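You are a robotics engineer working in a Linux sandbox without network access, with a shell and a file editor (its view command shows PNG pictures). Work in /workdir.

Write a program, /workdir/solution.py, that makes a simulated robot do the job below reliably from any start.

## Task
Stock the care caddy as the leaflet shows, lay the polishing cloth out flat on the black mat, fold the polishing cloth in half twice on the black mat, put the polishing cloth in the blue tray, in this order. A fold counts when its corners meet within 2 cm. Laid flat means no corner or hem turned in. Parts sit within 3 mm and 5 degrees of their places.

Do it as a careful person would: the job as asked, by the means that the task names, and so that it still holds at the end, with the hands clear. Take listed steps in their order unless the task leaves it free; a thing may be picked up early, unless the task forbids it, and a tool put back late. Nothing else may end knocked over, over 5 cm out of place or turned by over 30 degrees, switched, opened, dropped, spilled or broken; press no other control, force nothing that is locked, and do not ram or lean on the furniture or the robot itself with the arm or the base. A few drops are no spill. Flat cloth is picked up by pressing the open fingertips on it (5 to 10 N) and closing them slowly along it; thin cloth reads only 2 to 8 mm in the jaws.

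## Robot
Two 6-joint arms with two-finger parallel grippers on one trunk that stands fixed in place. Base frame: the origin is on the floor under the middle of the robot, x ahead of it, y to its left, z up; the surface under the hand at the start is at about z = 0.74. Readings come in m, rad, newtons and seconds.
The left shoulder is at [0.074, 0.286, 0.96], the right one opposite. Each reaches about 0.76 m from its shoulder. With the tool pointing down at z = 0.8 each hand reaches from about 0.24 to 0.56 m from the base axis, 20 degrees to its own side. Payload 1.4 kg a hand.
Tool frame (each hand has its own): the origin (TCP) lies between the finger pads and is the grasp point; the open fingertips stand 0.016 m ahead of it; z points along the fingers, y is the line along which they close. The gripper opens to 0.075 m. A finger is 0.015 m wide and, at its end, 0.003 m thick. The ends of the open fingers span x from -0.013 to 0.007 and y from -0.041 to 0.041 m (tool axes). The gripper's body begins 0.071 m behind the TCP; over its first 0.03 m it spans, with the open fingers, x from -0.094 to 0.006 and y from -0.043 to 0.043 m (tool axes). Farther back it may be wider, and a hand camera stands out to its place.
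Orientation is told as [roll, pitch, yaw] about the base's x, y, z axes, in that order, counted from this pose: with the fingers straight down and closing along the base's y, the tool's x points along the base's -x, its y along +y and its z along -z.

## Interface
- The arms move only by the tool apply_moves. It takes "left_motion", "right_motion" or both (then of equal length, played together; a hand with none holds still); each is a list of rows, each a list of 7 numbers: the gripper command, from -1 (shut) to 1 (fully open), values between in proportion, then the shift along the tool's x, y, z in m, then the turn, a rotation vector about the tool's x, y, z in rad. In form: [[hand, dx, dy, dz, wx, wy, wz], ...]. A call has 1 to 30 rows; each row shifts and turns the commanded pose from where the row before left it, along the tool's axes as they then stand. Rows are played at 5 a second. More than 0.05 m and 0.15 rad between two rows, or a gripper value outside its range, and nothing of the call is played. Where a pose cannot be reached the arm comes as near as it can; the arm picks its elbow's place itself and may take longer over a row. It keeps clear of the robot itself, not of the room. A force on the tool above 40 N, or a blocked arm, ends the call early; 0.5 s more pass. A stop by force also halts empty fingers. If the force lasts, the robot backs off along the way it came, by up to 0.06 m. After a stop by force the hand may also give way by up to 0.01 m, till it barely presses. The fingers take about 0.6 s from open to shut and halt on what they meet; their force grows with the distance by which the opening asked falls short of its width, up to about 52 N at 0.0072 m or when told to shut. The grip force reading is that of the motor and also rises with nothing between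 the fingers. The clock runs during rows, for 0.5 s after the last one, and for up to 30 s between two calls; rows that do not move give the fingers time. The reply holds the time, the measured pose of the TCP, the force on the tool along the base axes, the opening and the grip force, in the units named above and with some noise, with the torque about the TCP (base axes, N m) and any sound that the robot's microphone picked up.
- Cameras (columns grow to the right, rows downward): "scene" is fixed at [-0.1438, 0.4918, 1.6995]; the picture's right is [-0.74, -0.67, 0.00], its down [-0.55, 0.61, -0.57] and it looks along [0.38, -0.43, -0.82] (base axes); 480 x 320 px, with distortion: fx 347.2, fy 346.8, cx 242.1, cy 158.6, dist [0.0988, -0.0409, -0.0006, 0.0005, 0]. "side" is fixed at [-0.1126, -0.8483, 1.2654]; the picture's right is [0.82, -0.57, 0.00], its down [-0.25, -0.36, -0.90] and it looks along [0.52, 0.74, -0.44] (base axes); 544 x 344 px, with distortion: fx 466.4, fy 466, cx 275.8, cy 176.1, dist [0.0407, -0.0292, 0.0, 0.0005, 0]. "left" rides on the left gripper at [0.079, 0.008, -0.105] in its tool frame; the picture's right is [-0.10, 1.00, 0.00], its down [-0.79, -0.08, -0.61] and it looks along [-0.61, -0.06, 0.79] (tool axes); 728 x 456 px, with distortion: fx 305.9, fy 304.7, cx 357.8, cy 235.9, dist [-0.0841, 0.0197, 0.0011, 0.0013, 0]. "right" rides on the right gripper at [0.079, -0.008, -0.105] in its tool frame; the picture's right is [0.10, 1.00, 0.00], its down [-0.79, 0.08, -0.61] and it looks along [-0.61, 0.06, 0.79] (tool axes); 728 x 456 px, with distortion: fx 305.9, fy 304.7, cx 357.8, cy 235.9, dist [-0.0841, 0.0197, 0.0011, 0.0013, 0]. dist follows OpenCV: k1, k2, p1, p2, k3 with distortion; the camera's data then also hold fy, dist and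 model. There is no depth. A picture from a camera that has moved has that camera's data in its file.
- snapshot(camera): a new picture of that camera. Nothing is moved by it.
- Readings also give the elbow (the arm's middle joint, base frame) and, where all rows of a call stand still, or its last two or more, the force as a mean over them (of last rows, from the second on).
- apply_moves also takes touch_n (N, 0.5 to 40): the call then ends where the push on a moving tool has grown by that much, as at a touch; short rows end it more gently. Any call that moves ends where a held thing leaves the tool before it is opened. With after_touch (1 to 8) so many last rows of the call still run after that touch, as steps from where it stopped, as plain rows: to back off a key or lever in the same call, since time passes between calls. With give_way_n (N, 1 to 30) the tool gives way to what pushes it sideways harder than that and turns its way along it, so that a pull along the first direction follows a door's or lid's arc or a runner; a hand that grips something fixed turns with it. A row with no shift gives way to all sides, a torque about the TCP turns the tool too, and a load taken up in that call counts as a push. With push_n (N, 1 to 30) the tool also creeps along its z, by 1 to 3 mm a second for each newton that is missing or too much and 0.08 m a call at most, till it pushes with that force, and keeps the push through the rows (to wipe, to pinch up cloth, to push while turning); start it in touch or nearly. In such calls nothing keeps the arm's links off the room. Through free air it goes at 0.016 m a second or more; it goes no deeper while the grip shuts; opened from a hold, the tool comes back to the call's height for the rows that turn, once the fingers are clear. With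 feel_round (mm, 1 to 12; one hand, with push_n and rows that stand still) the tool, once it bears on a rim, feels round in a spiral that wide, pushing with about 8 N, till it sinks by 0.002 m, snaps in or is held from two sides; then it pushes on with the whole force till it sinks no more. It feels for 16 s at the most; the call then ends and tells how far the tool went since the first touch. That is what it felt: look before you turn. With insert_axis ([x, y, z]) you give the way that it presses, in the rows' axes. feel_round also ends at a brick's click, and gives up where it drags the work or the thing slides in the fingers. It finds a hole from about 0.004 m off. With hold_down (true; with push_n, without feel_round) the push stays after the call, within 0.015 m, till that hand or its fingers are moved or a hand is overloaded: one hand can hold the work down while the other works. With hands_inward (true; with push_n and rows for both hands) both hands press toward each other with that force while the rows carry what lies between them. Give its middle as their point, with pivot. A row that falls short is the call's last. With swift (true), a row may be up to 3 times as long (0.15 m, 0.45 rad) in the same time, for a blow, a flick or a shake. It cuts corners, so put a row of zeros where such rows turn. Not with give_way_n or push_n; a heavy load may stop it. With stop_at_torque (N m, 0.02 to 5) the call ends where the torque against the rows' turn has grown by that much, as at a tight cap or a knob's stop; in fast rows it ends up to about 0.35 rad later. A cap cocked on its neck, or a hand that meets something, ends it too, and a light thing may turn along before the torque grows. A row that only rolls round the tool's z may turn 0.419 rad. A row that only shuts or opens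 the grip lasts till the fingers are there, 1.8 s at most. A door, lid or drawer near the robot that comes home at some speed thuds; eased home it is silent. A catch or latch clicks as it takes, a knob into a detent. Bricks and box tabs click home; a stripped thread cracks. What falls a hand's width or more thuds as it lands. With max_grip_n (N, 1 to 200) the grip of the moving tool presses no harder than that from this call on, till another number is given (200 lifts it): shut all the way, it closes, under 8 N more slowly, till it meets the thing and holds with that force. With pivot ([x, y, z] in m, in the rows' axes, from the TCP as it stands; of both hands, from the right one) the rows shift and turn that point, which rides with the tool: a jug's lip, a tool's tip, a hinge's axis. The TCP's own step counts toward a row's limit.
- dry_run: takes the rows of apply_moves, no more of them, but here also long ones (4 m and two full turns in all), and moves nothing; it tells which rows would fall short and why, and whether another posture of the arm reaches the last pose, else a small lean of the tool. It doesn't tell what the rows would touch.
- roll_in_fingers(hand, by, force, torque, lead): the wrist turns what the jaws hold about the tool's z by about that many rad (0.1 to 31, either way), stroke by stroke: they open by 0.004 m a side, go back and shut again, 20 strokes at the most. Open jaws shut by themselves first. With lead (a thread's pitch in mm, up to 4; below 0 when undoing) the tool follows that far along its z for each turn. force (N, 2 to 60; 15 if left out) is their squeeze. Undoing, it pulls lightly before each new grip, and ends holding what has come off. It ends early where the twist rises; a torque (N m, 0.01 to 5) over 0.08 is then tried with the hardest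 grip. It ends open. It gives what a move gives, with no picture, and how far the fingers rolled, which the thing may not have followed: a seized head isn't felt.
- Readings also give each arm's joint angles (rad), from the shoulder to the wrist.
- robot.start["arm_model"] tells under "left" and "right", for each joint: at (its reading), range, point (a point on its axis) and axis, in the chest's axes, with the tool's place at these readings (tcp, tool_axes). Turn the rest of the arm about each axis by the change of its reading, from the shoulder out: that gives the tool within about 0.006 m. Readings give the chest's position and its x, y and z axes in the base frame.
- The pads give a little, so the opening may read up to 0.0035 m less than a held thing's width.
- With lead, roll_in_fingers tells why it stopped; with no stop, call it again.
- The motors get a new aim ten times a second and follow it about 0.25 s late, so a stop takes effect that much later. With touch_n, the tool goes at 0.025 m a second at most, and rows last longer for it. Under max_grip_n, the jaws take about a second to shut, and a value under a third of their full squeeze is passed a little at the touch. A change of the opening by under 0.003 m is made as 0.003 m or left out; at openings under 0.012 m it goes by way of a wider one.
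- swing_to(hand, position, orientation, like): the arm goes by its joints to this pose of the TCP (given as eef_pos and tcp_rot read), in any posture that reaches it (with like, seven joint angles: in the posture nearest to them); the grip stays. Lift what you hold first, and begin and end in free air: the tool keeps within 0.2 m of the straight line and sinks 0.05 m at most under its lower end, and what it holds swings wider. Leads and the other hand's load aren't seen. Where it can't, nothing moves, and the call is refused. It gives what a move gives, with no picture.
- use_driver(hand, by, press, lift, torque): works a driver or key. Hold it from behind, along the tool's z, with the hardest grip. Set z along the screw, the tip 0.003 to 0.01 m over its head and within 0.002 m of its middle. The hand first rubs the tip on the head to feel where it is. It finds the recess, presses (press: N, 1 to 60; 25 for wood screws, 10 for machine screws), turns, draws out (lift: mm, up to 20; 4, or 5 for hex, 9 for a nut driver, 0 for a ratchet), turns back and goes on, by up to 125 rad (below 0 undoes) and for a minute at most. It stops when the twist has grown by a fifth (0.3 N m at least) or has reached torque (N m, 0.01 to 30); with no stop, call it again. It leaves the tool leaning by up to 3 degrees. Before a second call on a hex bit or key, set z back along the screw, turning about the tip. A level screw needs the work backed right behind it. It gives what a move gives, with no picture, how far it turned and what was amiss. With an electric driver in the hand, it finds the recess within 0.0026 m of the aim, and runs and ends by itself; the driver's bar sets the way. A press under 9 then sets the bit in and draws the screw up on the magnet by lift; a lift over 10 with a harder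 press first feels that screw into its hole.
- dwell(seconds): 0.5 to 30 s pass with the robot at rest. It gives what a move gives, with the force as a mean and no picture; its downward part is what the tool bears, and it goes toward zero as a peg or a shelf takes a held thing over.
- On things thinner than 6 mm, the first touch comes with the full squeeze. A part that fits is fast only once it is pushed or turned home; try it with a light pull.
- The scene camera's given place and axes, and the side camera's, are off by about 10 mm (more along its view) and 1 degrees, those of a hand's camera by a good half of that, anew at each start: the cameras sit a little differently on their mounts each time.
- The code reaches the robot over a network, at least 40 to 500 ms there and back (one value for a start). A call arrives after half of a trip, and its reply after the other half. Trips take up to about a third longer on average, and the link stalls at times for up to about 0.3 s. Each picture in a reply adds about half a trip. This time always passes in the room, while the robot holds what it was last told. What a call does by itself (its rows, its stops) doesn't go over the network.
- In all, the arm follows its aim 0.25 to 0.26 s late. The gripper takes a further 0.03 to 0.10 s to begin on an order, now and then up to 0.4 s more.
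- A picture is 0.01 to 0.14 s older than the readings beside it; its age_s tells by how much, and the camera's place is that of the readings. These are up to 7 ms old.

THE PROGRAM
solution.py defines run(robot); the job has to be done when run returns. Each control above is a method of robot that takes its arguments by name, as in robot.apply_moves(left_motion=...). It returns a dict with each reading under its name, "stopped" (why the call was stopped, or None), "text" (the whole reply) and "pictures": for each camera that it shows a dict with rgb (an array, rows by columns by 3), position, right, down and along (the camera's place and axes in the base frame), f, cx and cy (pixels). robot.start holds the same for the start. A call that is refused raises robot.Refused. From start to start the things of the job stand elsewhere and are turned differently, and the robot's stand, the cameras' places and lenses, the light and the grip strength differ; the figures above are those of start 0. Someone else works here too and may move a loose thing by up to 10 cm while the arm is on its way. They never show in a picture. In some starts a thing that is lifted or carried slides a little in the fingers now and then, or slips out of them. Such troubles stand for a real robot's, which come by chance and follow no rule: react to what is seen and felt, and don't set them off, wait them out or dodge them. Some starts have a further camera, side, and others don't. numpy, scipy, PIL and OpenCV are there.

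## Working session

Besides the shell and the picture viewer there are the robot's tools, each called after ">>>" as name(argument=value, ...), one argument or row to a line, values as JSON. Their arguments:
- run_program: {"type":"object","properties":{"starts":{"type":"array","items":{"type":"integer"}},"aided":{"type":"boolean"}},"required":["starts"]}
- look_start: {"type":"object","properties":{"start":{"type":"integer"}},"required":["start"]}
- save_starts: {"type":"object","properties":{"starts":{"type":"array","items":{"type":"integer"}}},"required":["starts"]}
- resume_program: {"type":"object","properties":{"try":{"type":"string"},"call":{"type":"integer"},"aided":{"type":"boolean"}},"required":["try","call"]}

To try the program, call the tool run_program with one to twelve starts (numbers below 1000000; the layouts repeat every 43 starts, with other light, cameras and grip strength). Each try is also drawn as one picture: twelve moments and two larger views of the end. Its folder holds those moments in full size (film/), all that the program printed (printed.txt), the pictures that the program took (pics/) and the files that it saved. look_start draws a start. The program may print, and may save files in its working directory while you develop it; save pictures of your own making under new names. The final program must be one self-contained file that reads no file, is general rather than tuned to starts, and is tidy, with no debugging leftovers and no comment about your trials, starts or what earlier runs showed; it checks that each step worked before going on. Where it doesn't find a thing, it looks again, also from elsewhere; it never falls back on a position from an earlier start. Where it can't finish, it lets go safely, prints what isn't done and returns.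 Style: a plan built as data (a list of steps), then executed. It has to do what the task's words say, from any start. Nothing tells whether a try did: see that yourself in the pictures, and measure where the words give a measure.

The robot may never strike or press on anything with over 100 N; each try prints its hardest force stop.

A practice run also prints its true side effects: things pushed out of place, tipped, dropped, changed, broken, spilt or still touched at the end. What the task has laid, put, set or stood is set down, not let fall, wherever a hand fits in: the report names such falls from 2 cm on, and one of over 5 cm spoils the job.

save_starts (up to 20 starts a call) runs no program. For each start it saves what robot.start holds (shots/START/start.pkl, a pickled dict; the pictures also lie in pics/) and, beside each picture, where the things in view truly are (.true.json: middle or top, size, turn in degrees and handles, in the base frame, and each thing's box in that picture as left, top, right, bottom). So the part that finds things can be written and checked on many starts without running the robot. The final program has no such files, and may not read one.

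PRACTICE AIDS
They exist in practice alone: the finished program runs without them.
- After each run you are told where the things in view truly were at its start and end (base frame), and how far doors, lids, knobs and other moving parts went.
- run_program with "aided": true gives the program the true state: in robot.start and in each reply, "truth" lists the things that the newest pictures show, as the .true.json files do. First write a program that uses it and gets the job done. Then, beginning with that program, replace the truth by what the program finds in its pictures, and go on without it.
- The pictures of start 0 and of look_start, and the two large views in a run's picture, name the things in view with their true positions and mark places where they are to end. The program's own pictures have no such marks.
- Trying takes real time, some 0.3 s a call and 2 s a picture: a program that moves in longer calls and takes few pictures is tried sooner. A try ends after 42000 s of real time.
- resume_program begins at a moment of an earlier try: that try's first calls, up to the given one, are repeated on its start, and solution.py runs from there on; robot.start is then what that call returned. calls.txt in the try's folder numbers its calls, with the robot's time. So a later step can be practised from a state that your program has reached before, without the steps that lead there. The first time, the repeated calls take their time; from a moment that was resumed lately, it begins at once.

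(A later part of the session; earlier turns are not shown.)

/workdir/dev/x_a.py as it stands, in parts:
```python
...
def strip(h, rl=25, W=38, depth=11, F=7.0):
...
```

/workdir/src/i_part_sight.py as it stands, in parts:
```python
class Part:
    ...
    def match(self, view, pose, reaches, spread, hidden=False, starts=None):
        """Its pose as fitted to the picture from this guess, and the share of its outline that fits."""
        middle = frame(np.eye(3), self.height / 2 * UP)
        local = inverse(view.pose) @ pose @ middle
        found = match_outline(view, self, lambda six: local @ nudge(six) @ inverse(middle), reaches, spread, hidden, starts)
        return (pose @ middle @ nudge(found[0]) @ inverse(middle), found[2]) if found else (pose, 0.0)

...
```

View /workdir/view/a.png

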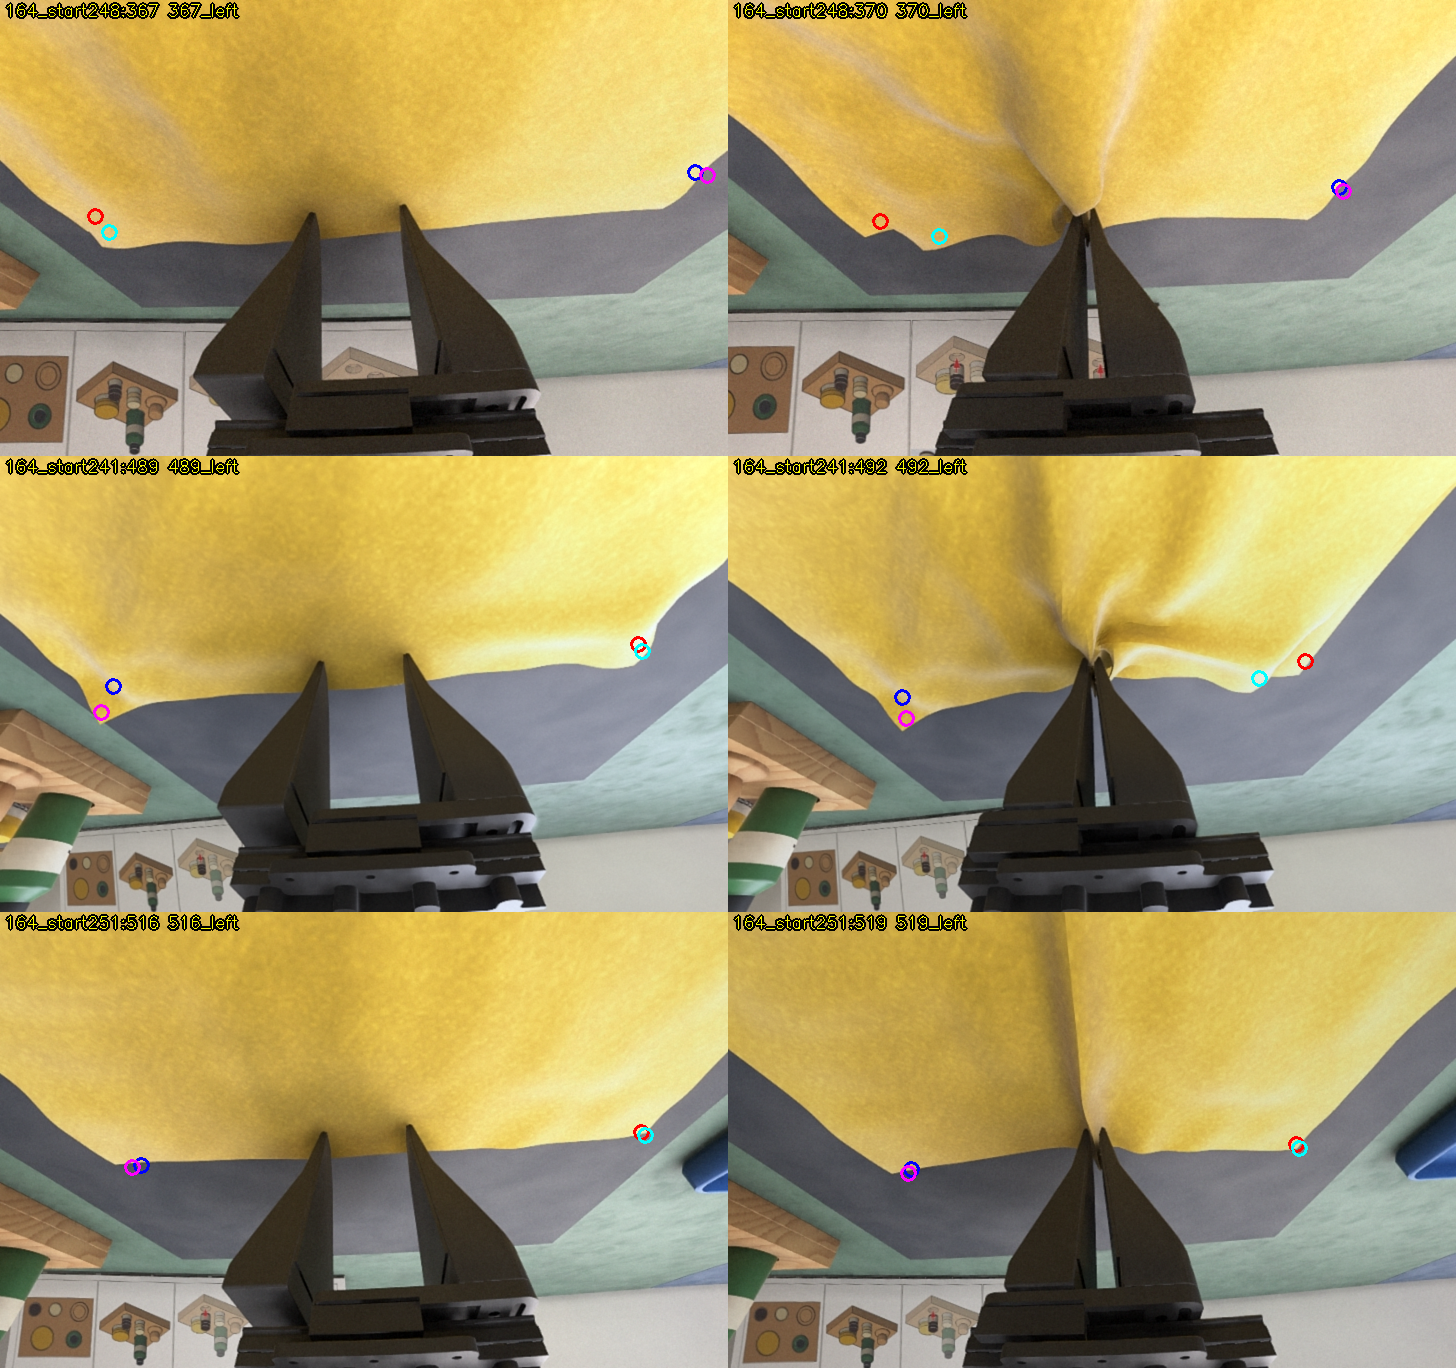

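```bash
cd /workdir; cat > dev/curl.py <<'E'
import sys, re, pickle, numpy as np
for r in sys.argv[1:]:
    print('==', r); act = ''
    for l in open(f'runs/{r}/log.txt'):
        m = re.match(r'\[(\d+) ', l)
        if '  act' in l: act += l.split('act')[1].strip().replace(' ', '').replace('np.int64', '')[:26] + ' '
        if 'STATE' in l:
            try: t = pickle.load(open(f'runs/{r}/ck/{m[1]}.pkl', 'rb'))['truth']['polishing cloth']
            except Exception as e:
                class U(pickle.Unpickler):
                    def find_class(s, mo, n):
                        try: return super().find_class(mo, n)
                        except Exception: return type(n, (), {})
                t = U(open(f'runs/{r}/ck/{m[1]}.pkl', 'rb')).load()['truth']['polishing cloth']
            k = np.array(t['own_corners']); a = np.cross((k[2]-k[0])[:2], (k[3]-k[1])[:2])/2
            print(l.split('STATE')[1].split()[0], f"{act:28s} face {a/0.08:+.1f} open {t['lies_open']:.2f} z", ((k[:, 2]-0.744)*1000).round().astype(int).tolist()); act = ''
E
./py dev/curl.py 164_start227 164_start236 164_start235 2>/dev/null
```

```text
== 164_start227
S0                              face +0.0 open 0.20 z [-3, -3, 14, -3]
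S1 drape0.02['2']               face -0.1 open 0.31 z [7, 1, 10, 28]
S2 drape0.05['2']               face +0.1 open 0.43 z [1, 39, 8, 4]
S3 hang0.24['2','0',0.3]        face +0.2 open 0.38 z [1, 1, 2, 1]
S4 hang0.37['2','3',0.24]       face +0.7 open 0.79 z [15, 3, 2, 5]
S5 hang0.12['2','3',0.24]       face +0.8 open 0.84 z [15, 3, 22, -1]
S6 scrape('right',)             face +0.8 open 0.86 z [16, 3, 22, -2]
S7 scrape('left',)              face +0.8 open 0.83 z [16, 3, 25, -3]
S8 hang0.71['-','3',0.24]       face +0.7 open 0.80 z [16, 4, 11, 1]
S9 hang0.44['-','2',0.24]       face +0.8 open 0.83 z [16, 3, 18, 1]
S10 hang0.67['3','0',0.24]       face +0.7 open 0.80 z [28, 3, 35, 1]
S11 hang0.14['3','0',0.24]       face +0.8 open 0.86 z [15, 10, 1, 20]
S12 scrape('left',)              face +0.8 open 0.94 z [18, 10, 3, 15]
S13 turn_out((3),)               face +0.9 open 0.95 z [18, 17, 3, 15]
S14 turn_out((1),)               face +0.9 open 0.95 z [18, 17, 3, 15]
S15 tauten()                     face +0.9 open 0.97 z [16, 17, 5, 14]
S16 turn_out((3),)               face +0.9 open 0.97 z [16, 17, 5, 14]
F17                              face -0.0 open 0.51 z [22, 1, 7, 23]
G18                              face +0.0 open 0.25 z [1, 2, 9, 25]
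T19                              face +0.0 open 0.25 z [1, 3, 13, 29]
== 164_start236
S0                              face -0.0 open 0.22 z [-3, -3, -3, -3]
S1 drape0.01['2+']              face -0.2 open 0.26 z [2, 1, 1, 5]
S2 hang0.22['2','-',0.24]       face -0.5 open 0.62 z [2, 1, 1, 18]
S3 hang0.71['0','3',0.24]       face -0.5 open 0.62 z [2, 1, 1, 18]
S4 hang0.26['2','0',0.3]        face -0.3 open 0.71 z [-2, 1, 4, 1]
S5 hang0.19['2','0',0.3]        face -0.4 open 0.69 z [3, 5, 18, 8]
S6 hang0.54['3','0',0.24]       face -0.9 open 0.94 z [4, 1, 1, 10]
S7 turn_out((2),)               face -0.9 open 0.98 z [4, 1, 1, 12]
S8 turn_out((0),)               face -0.9 open 0.98 z [4, 1, 1, 12]
S9 turn_out((1),)               face -0.9 open 0.98 z [4, 1, 1, 12]
S10 scrape('left',)              face -0.9 open 0.98 z [4, 1, -1, 11]
S11 tauten()                     face -0.9 open 0.98 z [2, 1, 1, 10]
S12 turn_out((2),)               face -0.9 open 0.98 z [3, 1, -3, 10]
S13 scrape('left',)              face -1.0 open 0.98 z [3, -3, -3, 10]
S14 tauten()                     face -1.0 open 0.93 z [2, 0, -3, 10]
S15 hang0.7['3','2',0.24]        face -0.9 open 0.91 z [2, -3, -3, 12]
S16 tauten()                     face -1.0 open 0.98 z [2, -3, -3, 11]
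S17 tauten()                     face -1.0 open 0.96 z [2, 1, 1, 10]
S18 hang0.66['1','0',0.24]       face -0.9 open 0.95 z [4, 1, 5, 11]
S19 turn_out((3),)               face -0.9 open 0.95 z [4, 1, 5, 11]
S20 tauten()                     face -0.9 open 0.98 z [2, 1, 4, 11]
S21 turn_out((2),)               face -0.9 open 0.98 z [2, 1, 4, 11]
S22 scrape('left',)              face -1.0 open 1.00 z [3, 1, 3, 11]
F23                              face +0.0 open 0.52 z [1, 17, 21, 11]
G24                              face +0.0 open 0.25 z [15, 1, 6, 25]
S25 drape0.06['3+']              face +0.0 open 0.24 z [15, 1, 5, 22]
S26 drape0.05['3+']              face +0.0 open 0.23 z [12, 4, 1, 12]
S27 hang0.53['2','0+',0.24]      face -0.2 open 0.46 z [16, 16, 4, 3]
S28 hang0.4['-','-',0.24]        face -0.2 open 0.51 z [1, 7, 16, 2]
S29 hang0.4['2','3',0.24]        face -0.8 open 0.91 z [4, 16, 5, 2]
S30 turn_out((1),)               face -0.8 open 0.91 z [4, 16, 5, 2]
S31 turn_out((2),)               face -0.8 open 0.91 z [4, 16, 5, 2]
== 164_start235
S0                              face -0.0 open 0.20 z [-3, -3, 55, -3]
S1 drape0.04['2']               face +0.1 open 0.31 z [3, 1, 4, 1]
S2 hang0.1['-','-',0.24]        face +0.1 open 0.31 z [11, 1, 4, 1]
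S3 drape0.05['2']               face +0.0 open 0.47 z [5, 1, 3, 1]
S4 hang0.33['0','2',0.3]        face -0.2 open 0.58 z [14, 21, -3, 6]
S5 hang0.63['3','2',0.24]       face -0.9 open 0.95 z [1, 1, 5, 9]
S6 turn_out((3),)               face -0.9 open 0.98 z [1, 1, 4, 6]
S7 scrape('left',)              face -1.0 open 0.97 z [1, 1, 5, 5]
F8                              face -0.0 open 0.51 z [8, 13, 17, 10]
G9                              face +0.0 open 0.27 z [15, 1, 5, 14]
S10 drape0.06['-']               face -0.0 open 0.26 z [5, 2, 1, 1]
S11 drape0.06['0']               face -0.0 open 0.38 z [15, 3, 5, 1]
S12 hang0.41['3','2',0.24]       face -0.9 open 0.89 z [6, 1, 15, 6]
S13 tauten()                     face -0.9 open 0.95 z [3, 1, 7, 16]
S14 turn_out((1),)               face -1.0 open 0.97 z [3, 1, 7, 9]
S15 scrape('right',)             face -0.9 open 0.95 z [3, 1, 7, 18]
S16 tauten()                     face -1.0 open 0.98 z [4, 1, 7, 10]
F17                              face -0.1 open 0.54 z [1, 1, 7, 9]
S18 hang0.59['-','-',0.24]       face -0.2 open 0.49 z [1, 3, 7, 9]
S19 hang0.58['3','2',0.24]       face -0.4 open 0.62 z [5, 1, 11, 4]
S20 hang0.67['-','0',0.24]       face -0.4 open 0.65 z [12, 4, 3, 5]
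S21 hang0.7['3','2',0.24]        face -0.8 open 0.88 z [9, 1, 10, 4]
S22 tauten()                     face -0.9 open 0.96 z [5, 1, 5, 3]
S23 turn_out((3),)               face -0.9 open 0.98 z [5, 3, 3, 3]
S24 scrape('left',)              face -0.9 open 0.98 z [5, 1, 6, 4]
S25 turn_out((3),)               face -0.9 open 0.99 z [5, 3, 6, 4]
```

```bash
cd /workdir; grep -n "FINGER_TIP\|def tips_of\|def with_tips_at\|def grip_for\|def tool_axes\|^TIP\|MAT_HALF =" -A2 src/a_base.py | head -50; sed -n 95,187p src/b_motion.py; cat src/g_cloth_sight.py
```

```text
96:def tool_axes(yaw, lean=0.0):
97-    """Fingers down, turned by yaw, their tips leaning ahead by lean."""
98-    return rot(np.multiply.outer(yaw, UP)) @ rot(np.multiply.outer(lean, [0, -1, 0])) @ FINGERS_DOWN
--
101:def tips_of(pose):
102-    return apply(pose, FINGERTIPS)
103-
--
105:def with_tips_at(point, axes):
106-    return frame(axes, point - axes @ FINGERTIPS)
107-
            astray = [self.follow(self.hands[side], part[min(played, len(part) - 1)], options) for side, part in parts.items()]
            if why or any(astray):
                self.rows_played = first + played
                return why or "a hand fell short of its path"
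        return None

    def follow(self, hand, row, options):
        """Works out where a call that ended in this row left the commanded pose; true if the hand is far off it."""
        hand.goal, hand.grip, hand.aim, hand.lead = row
        distance, angle = gap(hand.goal, hand.pose)
        astray = angle > 0.1 or (distance > 0.03 + max(hand.force[2], 0.0) / 500 and "push_n" not in options)
        if astray or self.reply["stopped"] or any(key.startswith(hand.side) and "out of reach" in key for key in self.reply):
            hand.goal, hand.aim, hand.lead = hand.pose.copy(), hand.pose.copy(), np.zeros(6)
        elif "push_n" in options:
            along = hand.goal[:3, 2]
            off = along * (along @ (hand.pose[:3, 3] - hand.goal[:3, 3]))
            hand.goal, hand.aim = shifted(hand.goal, off), shifted(hand.aim, off + 0.002 * along)
        return astray

    def route(self, goals, grips=None, speed=0.2, by_joints=False):
        """Rows that take the hands together through their lists of poses, and the leg that each row is on."""
        paths, legs = {side: [] for side in goals}, []
        last = {side: self.hands[side].goal for side in goals}
        for leg in range(max(len(goal) for goal in goals.values())):
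            ends = {side: goal[min(leg, len(goal) - 1)] for side, goal in goals.items()}
            curves = {side: self.curve(self.hands[side], last[side], end, by_joints) for side, end in ends.items()}
            rows = 1
            for curve in curves.values():
                poses = [curve(s) for s in np.linspace(0, 1, 7)]
                distance, angle = 6 * np.max([gap(a, b) for a, b in zip(poses, poses[1:])], axis=0)
                rows = max(rows, math.ceil(distance / min(0.035, speed / 5) - 1e-6), math.ceil(angle / 0.11))
            for side, curve in curves.items():
                grip = (grips or {}).get(side, self.hands[side].grip)
                paths[side] += [(curve((i + 1) / rows), grip) for i in range(rows)]
            legs += [leg] * rows
            last = ends
        return paths, legs

    @staticmethod
    def curve(hand, a, b, by_joints):
        """The way from pose a to b: straight where the arm can do that, else by its joints."""
        qa, qb = hand.arm.solve(a), hand.arm.solve(b)
        if by_joints or not hand.arm.allows(hand.arm.solve(blend(a, b, 0.5))):
            return lambda s: hand.arm.forward(qa + s * (qb - qa))
        return lambda s: blend(a, b, s)

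    def go(self, goals, grips=None, speed=0.2, rest=0, by_joints=False, persist=False, **options):
        """Moves through the poses; with persist, on to the end even if something slips from a hand."""
        goals = {side: goal if isinstance(goal, list) else [goal] for side, goal in goals.items()}
        paths, legs = self.route(goals, grips, speed, by_joints)
        stopped = self.play({side: path + path[-1:] * rest for side, path in paths.items()}, **options)
        leg = legs[min(self.rows_played, len(legs) - 1)]
        self.legs_left = legs[-1] - leg if stopped else 0
        if persist and stopped and "left the tool" in stopped:
            return self.go({side: goal[min(leg, len(goal) - 1):] for side, goal in goals.items()},
                           grips, speed, rest, by_joints, persist, **options)
        if not stopped and not options:
            for side in goals:
                hand = self.hands[side]
                if hand.pose[2, 3] > MAT_Z + 0.1:
                    turn = rot(0.2 * rotvec(hand.pose[:3, :3] @ hand.goal[:3, :3].T))
                    hand.aim = frame(turn @ hand.aim[:3, :3], hand.aim[:3, 3] + 0.3 * (hand.pose[:3, 3] - hand.goal[:3, 3]))
        return stopped

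    def trim(self, sides, within=0.0015, tries=3):
        """Works the hands onto their goals against the joints' friction."""
        for _ in range(tries):
            paths = {}
            for side in sides:
                hand = self.hands[side]
                error = hand.pose[:3, 3] - hand.goal[:3, 3]
                if np.linalg.norm(error) > within and hand.force[2] < 5:
                    paths[side] = [(hand.goal, hand.grip)]
                    hand.allow_for(error)
            if not paths or self.play(paths):
                return

    def foresee(self, paths):
        """Whether the robot finds every (pose, grip) of these lists in reach, once it has got to the first."""
        motions, count = {}, max(len(path) for path in paths.values())
        for side, path in paths.items():
            path = (path + path[-1:] * count)[:count]
            steps = [inverse(a) @ b for a, (b, _) in zip([self.hands[side].aim] + [pose for pose, _ in path], path)]
            motions[side + "_motion"] = [[float(v) for v in (grip, *step[:3, 3], *rotvec(step[:3, :3]))]
                                         for step, (_, grip) in zip(steps, path)]
        try:
            text = self.robot.dry_run(**motions)["text"]
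        except self.robot.Refused:
            return False
        return all(rows.strip() == "1" for rows in re.findall(r"fall short: row ([\d, ]+)", text))

    def picture(self, camera):
        return self.robot.snapshot(camera=camera)["pictures"][camera]


class Tip:
    """A pointed place on the cloth's outline, the way into the cloth from it, and the chance that it is a corner."""

    def __init__(self, point, inward, index, chance=1.0):
        self.point, self.inward, self.index, self.chance = point, inward, index, chance


class Footprint:
    """The cloth as seen from above, put together from pictures."""

    def __init__(self, views, centre, half, z, things=(), step=0.001, walls=()):
        self.grid, self.step = level_grid([*centre[:2], 0], (half, half), step, z), step
        lowest = np.full(self.grid.shape[:2], np.inf, np.float32)
        for view in views:
            pixels = view.project(self.grid)
            hidden = np.any([view.hidden] + [view.covered_by(thing.corners(), 4) for thing in things], axis=0)
            seen = sample((~hidden).astype(np.float32), pixels) > 0.99
            lowest = np.where(seen, np.minimum(lowest, sample(view.cached(clothiness), pixels)), lowest)
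        for wall in walls:
            lowest[wall.distance(self.grid) < 0] = 0
        self.known = np.isfinite(lowest)
        mask = cv2.morphologyEx((self.known & (lowest > 1)).astype(np.uint8), cv2.MORPH_OPEN, None)
        count, labels, stats, _ = cv2.connectedComponentsWithStats(mask)
        self.area, self.middle, self.outline, self.free = 0.0, np.array(centre), np.zeros((0, 3)), np.zeros(0, bool)
        if count > 1:
            self.mask = ndimage.binary_fill_holes(labels == 1 + np.argmax(stats[1:, cv2.CC_STAT_AREA]))
            self.area = self.mask.sum() * step ** 2
            self.middle = self.grid[self.mask].mean(axis=0)
            self.trace()

    def trace(self):
        """The outline, anticlockwise at even steps, and which of its points are truly the cloth's edge."""
        contour = max(cv2.findContours(self.mask.astype(np.uint8), cv2.RETR_EXTERNAL, cv2.CHAIN_APPROX_NONE)[0], key=len)[:, 0]
        free = ndimage.binary_erosion(self.known, iterations=3)[contour[:, 1], contour[:, 0]]
        points = ndimage.gaussian_filter1d(self.grid[contour[:, 1], contour[:, 0]], 1.0, axis=0, mode="wrap")
        if np.cross(points - self.middle, np.roll(points, -1, axis=0) - self.middle)[:, 2].sum() < 0:
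            points, free = points[::-1], free[::-1]
        run = np.r_[0, np.cumsum(np.linalg.norm(np.diff(points, axis=0, append=points[:1]), axis=1))]
        at = np.arange(0, run[-1], self.step)
        self.outline = np.column_stack([np.interp(at, run, np.r_[column, column[0]]) for column in points.T])
        self.free = np.interp(at, run, np.r_[free, free[0]]) > 0.99

    def at(self, index):
        return self.outline[index % len(self.outline)]

    def straight_run(self, index, way, tolerance=0.004):
        """For how many steps the outline runs straight on from a point."""
        best = 0
        for length in range(20, min(320, len(self.outline) // 2), 5):
            piece = self.at(index + way * np.arange(3, length))
            if np.ptp(piece @ np.cross(UP, unit(piece[-1] - piece[0]))) > tolerance + 0.02 * length * self.step:
                break
            best = length
        return best

    def tips(self, span=22, widest=2.3):
        if len(self.outline) < 6 * span:
            return []
        back, ahead = (np.roll(self.outline, k, axis=0) - self.outline for k in (span, -span))
        angles = np.arctan2(np.cross(ahead, back)[:, 2], np.sum(ahead * back, axis=1)) % (2 * math.pi)
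        sharpest = angles == ndimage.minimum_filter1d(angles, 2 * span + 1, mode="wrap")
        clear = ndimage.minimum_filter1d(self.free, span + 1, mode="wrap")
        found = []
        for i in np.flatnonzero(sharpest & clear & (angles < widest)):
            inward = unit(unit(back[i]) + unit(ahead[i]))
            index = i - 8 + np.argmin(self.at(i + np.arange(-8, 9)) @ inward)
            around = self.mask[np.linalg.norm(self.grid - self.at(index), axis=2) < 0.05].mean()
            odds = math.exp(3.8 - 15.5 * around - 2.6 * max(angles[i] - 1.7, 0) + 34 * self.area)
            found.append(Tip(self.at(index), inward, index, odds / (1 + odds)))
        return found

    def hem_chance(self, first, second):
        """The chance that two tips are the ends of one hem."""
        length, count = apart(first.point, second.point), len(self.outline)
        run = abs(wrap(first.index - second.index, count)) * self.step
        beside = (self.outline - first.point) @ np.cross(UP, unit(second.point - first.point))
        odds = 4 * first.chance * second.chance * math.exp(
            -18 * min(beside.max(), -beside.min()) - 40 * max(run - 0.3, 0) - 10 * max(0.26 - length, 0) - 89 * max(length - 0.285, 0))
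        return odds / (1 + odds)

    def corner(self, near, inward, reach):
        """Where the two hems that run toward a place would meet, or None if they are not both in view."""
        offsets, meeting = self.outline[self.free] - near, np.array(near)
        hems = [rot(turn * UP) @ inward for turn in (math.pi / 4, -math.pi / 4)]
        for along, across in (hems, hems[::-1]):
            on_hem = (np.abs(offsets @ along - reach) < 0.03) & (np.abs(offsets @ across) < 0.03)
            if on_hem.sum() < 12:
                return None
            meeting += np.median(offsets[on_hem] @ across) * across
        return meeting

    def bluntness(self, near, inward, depth=0.01):
        """How much seems cut off the square corner near a place."""
        offsets = self.grid[self.mask] - near
        within = offsets[np.linalg.norm(offsets, axis=1) < 0.06] @ inward
        return np.sum(within < within.min() + depth) * self.step ** 2 / (2 * depth) - depth / 2 if len(within) else 0.06

    def outermost(self, near, outward, within=0.045):
        """The point of the cloth's edge near a place that lies farthest in a direction, or None if it is not in view."""
        close = np.flatnonzero(np.linalg.norm((self.outline - near)[:, :2], axis=1) < within)
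        index = close[np.argmax(self.outline[close] @ outward)] if len(close) else None
        return self.outline[index] if index is not None and self.free[index] and apart(self.outline[index], near) < within - 0.003 else None


class Quad:
    """The four straight sides that best fit a footprint; its corners go anticlockwise from the near right one."""

    def __init__(self, footprint):
        outline = footprint.outline
        box = cv2.boxPoints(cv2.minAreaRect((outline[:, :2] * 1000).astype(np.float32))) / 1000
        box = np.column_stack([box, outline[:4, 2]])
        box = box[np.argsort(heading(box - box.mean(axis=0)))]
        lines, self.dent = [], 0.0
        for start, end, last in zip(box, np.roll(box, -1, axis=0), np.roll(box, 1, axis=0)):
            along, across = [(outline - start) @ way / (way @ way) for way in (end - start, last - start)]
            on_side = (np.abs(along - 0.5) < 0.36) & (across < 0.5)
            slope, offset = np.polyfit(along[on_side], across[on_side], 1) if on_side.sum() > 10 else (0, 0)
            lines.append(np.cross(*[at_height(start + s * (end - start) + (offset + slope * s) * (last - start), 1) for s in (0, 1)]))
            self.dent = max(self.dent, np.max((across - offset - slope * along)[on_side], initial=0) * apart(start, last))
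        meetings = np.cross(lines, np.roll(lines, 1, axis=0))
        self.corners = np.array([at_height(point / point[2], box[0, 2]) for point in meetings])
        self.middle = self.corners.mean(axis=0)
        edges = np.roll(self.corners, -1, axis=0) - self.corners
        self.sides = np.linalg.norm(edges, axis=1)
        self.inwards = np.array([unit(unit(after) - unit(before)) for after, before in zip(edges, np.roll(edges, 1, axis=0))])
        self.missing = np.array([np.min((outline - corner) @ inward) for corner, inward in zip(self.corners, self.inwards)])
        self.blunt = np.array([footprint.bluntness(corner, inward) for corner, inward in zip(self.corners, self.inwards)])
        self.yaw = heading(edges[0] - edges[2] + np.cross(edges[1] - edges[3], UP))
        self.size = np.array([self.sides[::2].mean(), self.sides[1::2].mean()])
        self.box = np.array([apart(*box[:2]), apart(*box[1:3])])
        self.fill = footprint.area / self.box.prod()


def clothiness(rgb):
    """Over 1 where the picture shows the yellow cloth."""
    yellow = yellowness(rgb)
    logs = log_colours(rgb)
    tint = np.median(np.append(yellow[(np.abs(yellow) < 0.25) & (np.abs(greenness(rgb)) < 0.1)], 0.0))
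    glare = np.clip((np.exp(logs[..., :2].min(axis=2)) - 215) / 30, 0, 1)
    needed = 0.30 - 0.24 * glare
    return (np.minimum((yellow - tint) / needed, 3) * (logs[..., 0] > logs[..., 1] - 0.1)).astype(np.float32)
```

```bash
cd /workdir; grep -n "FINGER_TIP\b\|FINGERTIPS =" src/*.py | head; grep -n "^FINGER_TIP" -B3 -A8 src/d_landmarks.py; sed -n 1,94p src/b_motion.py; grep -n "def e2" -A14 dev/x_e.py | cut -c1-240
```

```text
src/a_base.py:18:FINGERTIPS = np.array([0.002, 0.0, 0.016])
src/c_view.py:144:FINGER_TIP = np.array([[0.007, 0.0, 0.016], [0.007, 0.002, 0.016], [0.007, 0.0065, -0.011],
src/c_view.py:159:    solids = [finger_points(shape, width, sign) for shape in (FINGER_TIP, FINGER_ROOT) for sign in (-1, 1)]
src/e_calibration.py:28:        tips = frame(np.eye(3), FINGER_TIP[0])
src/l_folding.py:14:    HEEL, ASIDE = FINGER_TIP[0], 0.96


class Trouble(Exception):
    """A step that cannot be finished."""


class Hindered(Trouble):
    """A move that the arms could not make."""


class Hand:
    """What one hand was last told, and what it last read."""

    FRICTION = np.array([0.0035, 0.010, 0.011, 0.007, 0.005, 0.006])

    def __init__(self, start, side):
        self.side = side
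        self.sign = 1.0 if side == "left" else -1.0
        self.arm = Kinematics(start, side)
        self.read(start)
        self.goal = self.arm.first.copy()
        self.aim = self.arm.first.copy()
        self.lead = np.zeros(6)
        self.grip = 1.0

    def read(self, reply):
        name = self.side
        self.q = np.array(reply[name + "_joint angles"], float)[Kinematics.JOINTS]
        axes = Rotation.from_euler("xyz", reply[name + "_tcp_rot"]).as_matrix() @ FINGERS_DOWN
        self.pose = frame(axes, reply[name + "_eef_pos"])
        self.width = reply[name + "_gripper_width"]
        self.force = np.array(reply.get(name + "_mean force", reply[name + "_ft_force"]), float)

    def allow_for(self, error):
        """Takes it that the hand stands this far off its goal, so that the next move makes up for it."""
        self.goal, self.aim = shifted(self.goal, error), shifted(self.aim, error)

    def commands(self, path):
        """For each (pose, grip): the pose to command, led by as much as the joints trail, and that lead."""
        q, lead, result = self.arm.solve(self.goal), self.lead, []
        for pose, _ in path:
            new = self.arm.solve(pose)
            lead = np.clip(lead + 12 * (new - q), -self.FRICTION, self.FRICTION)
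            q = new
            result.append((self.arm.forward(q + lead) @ inverse(self.arm.forward(q)) @ pose, lead))
        return result


def grip_for(width):
    return float(np.clip(2 * width / OPEN_WIDTH - 1, -1, 1))


def gap(a, b):
    """Distance and angle between two poses."""
    return np.linalg.norm(a[:3, 3] - b[:3, 3]), np.linalg.norm(rotvec(a[:3, :3].T @ b[:3, :3]))


class Rig:
    """Turns poses in the robot's readings into rows, and keeps track of the commanded poses."""

    def __init__(self, robot):
        self.robot = robot
        self.hands = {side: Hand(robot.start, side) for side in SIDES}
        self.reply = robot.start
        self.rows_played = self.legs_left = 0

    def take(self, reply):
        self.reply = reply
        for hand in self.hands.values():
            hand.read(reply)
        return reply

    def play(self, paths, **options):
        """Plays lists of (pose, grip), one row each. Returns why it stopped early, or None."""
        count = max(len(path) for path in paths.values())
        for first in range(0, count, 30):
            motions, parts = {}, {}
            for side, path in paths.items():
                hand = self.hands[side]
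                part = [(hand.arm.nearest(pose), grip) for pose, grip in (path + path[-1:] * count)[first:min(first + 30, count)]]
                parts[side] = [(*row, *command) for row, command in zip(part, hand.commands(part))]
                rows, last = [], hand.aim
                for _, grip, aim, _ in parts[side]:
                    step = inverse(last) @ aim
                    six = np.r_[step[:3, 3], rotvec(step[:3, :3])]
                    six /= max(1.0, np.linalg.norm(six[:3]) / 0.049, np.linalg.norm(six[3:]) / 0.148)
                    rows.append([float(v) for v in (grip, *six)])
                    last = last @ nudge(six)
                parts[side][-1] = (*parts[side][-1][:2], last, parts[side][-1][3])
                motions[side + "_motion"] = rows
            reply = self.take(self.robot.apply_moves(**motions, **options))
            why = reply["stopped"] or " ".join(reply[key] for key in reply if "out of reach" in key)
            row = re.search(r"row (\d+)", why)
            played = int(row[1]) - 1 if row else min(29, count - first - 1)
```

```bash
cd /workdir; sed -n 140,165p src/c_view.py; grep -n "    def " src/f_cell.py; sed -n '/def leaning/,/def travel/p' src/f_cell.py
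```

```text
    return x


# A finger's corners as (tool x, distance outward from its inner face, tool z).
FINGER_TIP = np.array([[0.007, 0.0, 0.016], [0.007, 0.002, 0.016], [0.007, 0.0065, -0.011],
                       [-0.004, 0.0, 0.017], [-0.004, 0.002, 0.017], [-0.025, 0.0, -0.011], [-0.025, 0.0065, -0.011]])
FINGER_ROOT = np.array([[0.007, 0.0, -0.011], [0.007, 0.0065, -0.011], [-0.025, 0.0, -0.011], [-0.025, 0.0065, -0.011],
                        [0.007, 0.023, -0.047], [0.008, 0.023, -0.07], [0.008, 0.0, -0.07],
                        [-0.068, 0.0, -0.07], [-0.068, 0.023, -0.07]])
GRIPPER_BODY = np.array([[x, y, z] for x in (0.008, -0.094) for y in (-0.043, 0.043) for z in (-0.062, -0.11)])


def finger_points(shape, width, sign):
    return shape * [1, sign, 1] + [0, sign * width / 2, 0]


def gripper_mask(view, mount, width, grow=4):
    """Pixels in which a hand's camera sees its own gripper."""
    mask = np.zeros((view.height, view.width), np.uint8)
    solids = [finger_points(shape, width, sign) for shape in (FINGER_TIP, FINGER_ROOT) for sign in (-1, 1)]
    for solid in solids + [GRIPPER_BODY]:
        local = apply(inverse(mount), solid)
        pixels = np.nan_to_num(view.lens(local), nan=2000.0)
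        cv2.fillConvexPoly(mask, cv2.convexHull(np.round(pixels).astype(np.int32)), 1)
    return cv2.dilate(mask, cv2.getStructuringElement(cv2.MORPH_ELLIPSE, (2 * grow + 1,) * 2)) > 0

6:    def __init__(self, robot):
14:    def pose(self, side):
17:    def tips(self, side):
20:    def radial(self, side, point):
23:    def balls(self, side, poses, width):
27:    def bulk(self, side, q, width):
33:    def bulk_at(self, side, poses, width):
36:    def room_at(self, side, poses, width, skip=()):
42:    def leaning(self, side, point, axes, least=0.0, width=0.0):
49:    def above(self, side, pose, height):
55:    def stance(self, side, point, yaw=None, least=0.0):
62:    def home(self, side):
66:    def move(self, goals, grips=None, **options):
72:    def can(self, ways, width):
82:    def shift(self, shifts, grips=None, **options):
85:    def bend(self, side, changes, **options):
90:    def ground(self, point):
93:    def set_grips(self, grips, rows=1):
100:    def sweep(self, side, poses):
105:    def way(self, side, start, goal, width):
121:    def schedule(self, goals, widths):
142:    def travel(self, goals, widths=None, speed=0.25, rest=0):
155:    def withdraw(self):
158:    def is_withdrawn(self):
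161:    def look(self, side):
168:    def look_at(self, side, point, back, height, yaw=0.0):
175:    def learn(self, views, landmarks, reaches=(12, 6, 3)):
186:    def find(self, kind, side, views, hidden=False):
199:    def find_mat(self):
211:    def survey(self):
    def leaning(self, side, point, axes, least=0.0, width=0.0):
        """The pose with the fingertips at this point that leans out from these axes no more than it must."""
        leans = least + np.radians(np.arange(0, 86, 5))
        poses = with_tips_at(point, rot(np.outer(leans, level(self.radial(side, point) - math.pi / 2))) @ axes)
        fitting = np.flatnonzero(self.room_at(side, poses, width) > 0.004)
        return poses[fitting[0]] if len(fitting) else None

    def above(self, side, pose, height):
        """A pose drawn back from this one by that height, leaning out if the arm's reach asks for it."""
        back = -height * unit(pose[:3, 2] - UP)
        found = self.leaning(side, tips_of(pose) + back, pose[:3, :3])
        return self.hands[side].arm.nearest(shifted(pose, back)) if found is None else found

    def stance(self, side, point, yaw=None, least=0.0):
        yaw = self.radial(side, point) if yaw is None else yaw
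        pose = self.leaning(side, np.array(point, float), tool_axes(yaw), least)
        if pose is None:
            raise Hindered(f"the {side} hand cannot reach {np.round(point, 2)}")
        return pose

    def home(self, side):
        middle = 0.0 if self.mat is None else self.mat.place[1]
        return self.stance(side, [0.27, middle + self.hands[side].sign * 0.42, 0.98])

    def move(self, goals, grips=None, **options):
        """Moves the hands to true poses, or through lists of them. Returns why it stopped early, or None."""
        readings = {side: [self.arms[side].reading_for(pose) for pose in (goal if isinstance(goal, list) else [goal])]
                    for side, goal in goals.items()}
        return self.rig.go(readings, grips, **options)

    def can(self, ways, width):
        """Whether the robot itself would let the hands through these poses; a hand with none goes home."""
        paths = {}
        for side in SIDES:
            way = ways.get(side, [self.home(side)])
            point = tips_of(way[0])
            way = [self.stance(side, [max(point[0], 0.28), point[1], max(point[2], 0.88)])] + way
            paths[side] = [(self.arms[side].reading_for(pose), grip_for(width)) for pose in way]
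        return self.rig.foresee(paths)

    def shift(self, shifts, grips=None, **options):
        return self.rig.go({side: shifted(self.hands[side].goal, by) for side, by in shifts.items()}, grips, **options)

    def bend(self, side, changes, **options):
        """Turns joints by each of these changes in turn, leaving the others where friction holds them."""
        hand = self.hands[side]
        return self.rig.go({side: list(hand.arm.forward(hand.arm.solve(hand.goal) + np.array(changes)))}, **options)

    def ground(self, point):
        return MAT_Z if np.all(np.abs(apply(inverse(level_frame(self.mat.place)), point)[:2]) < MAT_HALF) else TABLE_Z

    def set_grips(self, grips, rows=1):
        paths = {}
        for side, grip in grips.items():
            hand = self.hands[side]
            paths[side] = [(hand.goal, g) for g in np.linspace(hand.grip, grip, rows + 1)[1:]]
        return self.rig.play(paths)

    def sweep(self, side, poses):
        """The arm's postures all along its way, by its joints, through these poses."""
        q = self.hands[side].arm.solve(np.array(poses))
        return np.vstack([np.linspace(a, b, 12) for a, b in zip(q, q[1:])])

    def way(self, side, start, goal, width):
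        """The shortest of a few ways between two poses that keeps clear of the room."""
        ways = [[goal]]
        for height in (0.86, 0.92, 0.98):
            up, over = [self.leaning(side, at_height(tips_of(pose), max(height, tips_of(pose)[2])), pose[:3, :3], width=width)
                        for pose in (start, goal)]
            ways += [[pose for pose in via if pose is not None] + [goal] for via in ([up], [over], [up, over])]
        ways.append(ways[-1][:1] + [self.home(side)] + ways[-1][1:])
        rooms = []
        for way in ways:
            room = self.room.clearance(arm_balls(self.hands[side].arm, self.sweep(side, [start] + way), width))
            if room.min() > min(0.02, room[0], room[-1]) - 0.002:
                return way
            rooms.append(room.min())
        return ways[int(np.argmax(rooms))]

    def schedule(self, goals, widths):
        """Stages, each a way for one hand or both, that take the hands to their goals clear of each other."""
        orders = [[goals]] + [[{side: goals[side]} for side in order] for order in (list(goals), list(goals)[::-1])]
        for side in SIDES:
            orders.append([{side: self.home(side)}] + [{s: goals[s]} for s in (other_side(side), side) if s in goals])
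        tried = []
        for order in orders:
            now, stages, room = {side: self.pose(side) for side in SIDES}, [], []
            for stage in order:
                ways = {side: self.way(side, now[side], goal, widths[side]) for side, goal in stage.items()}
                legs = max(len(way) for way in ways.values())
                ends = {**now, **stage}
                sweeps = [self.sweep(side, ([now[side]] + ways.get(side, []) + [ends[side]] * legs)[:legs + 1]) for side in SIDES]
                room += list(between(*[self.bulk(side, q, widths[side]) for side, q in zip(SIDES, sweeps)]).min(axis=0))
                now = ends
                stages.append(ways)
            if min(room) > min(0.015, room[0], room[-1]) - 0.002:
                return stages
            tried.append((min(room), stages))
        return max(tried, key=lambda t: t[0])[1]

    def travel(self, goals, widths=None, speed=0.25, rest=0):
```

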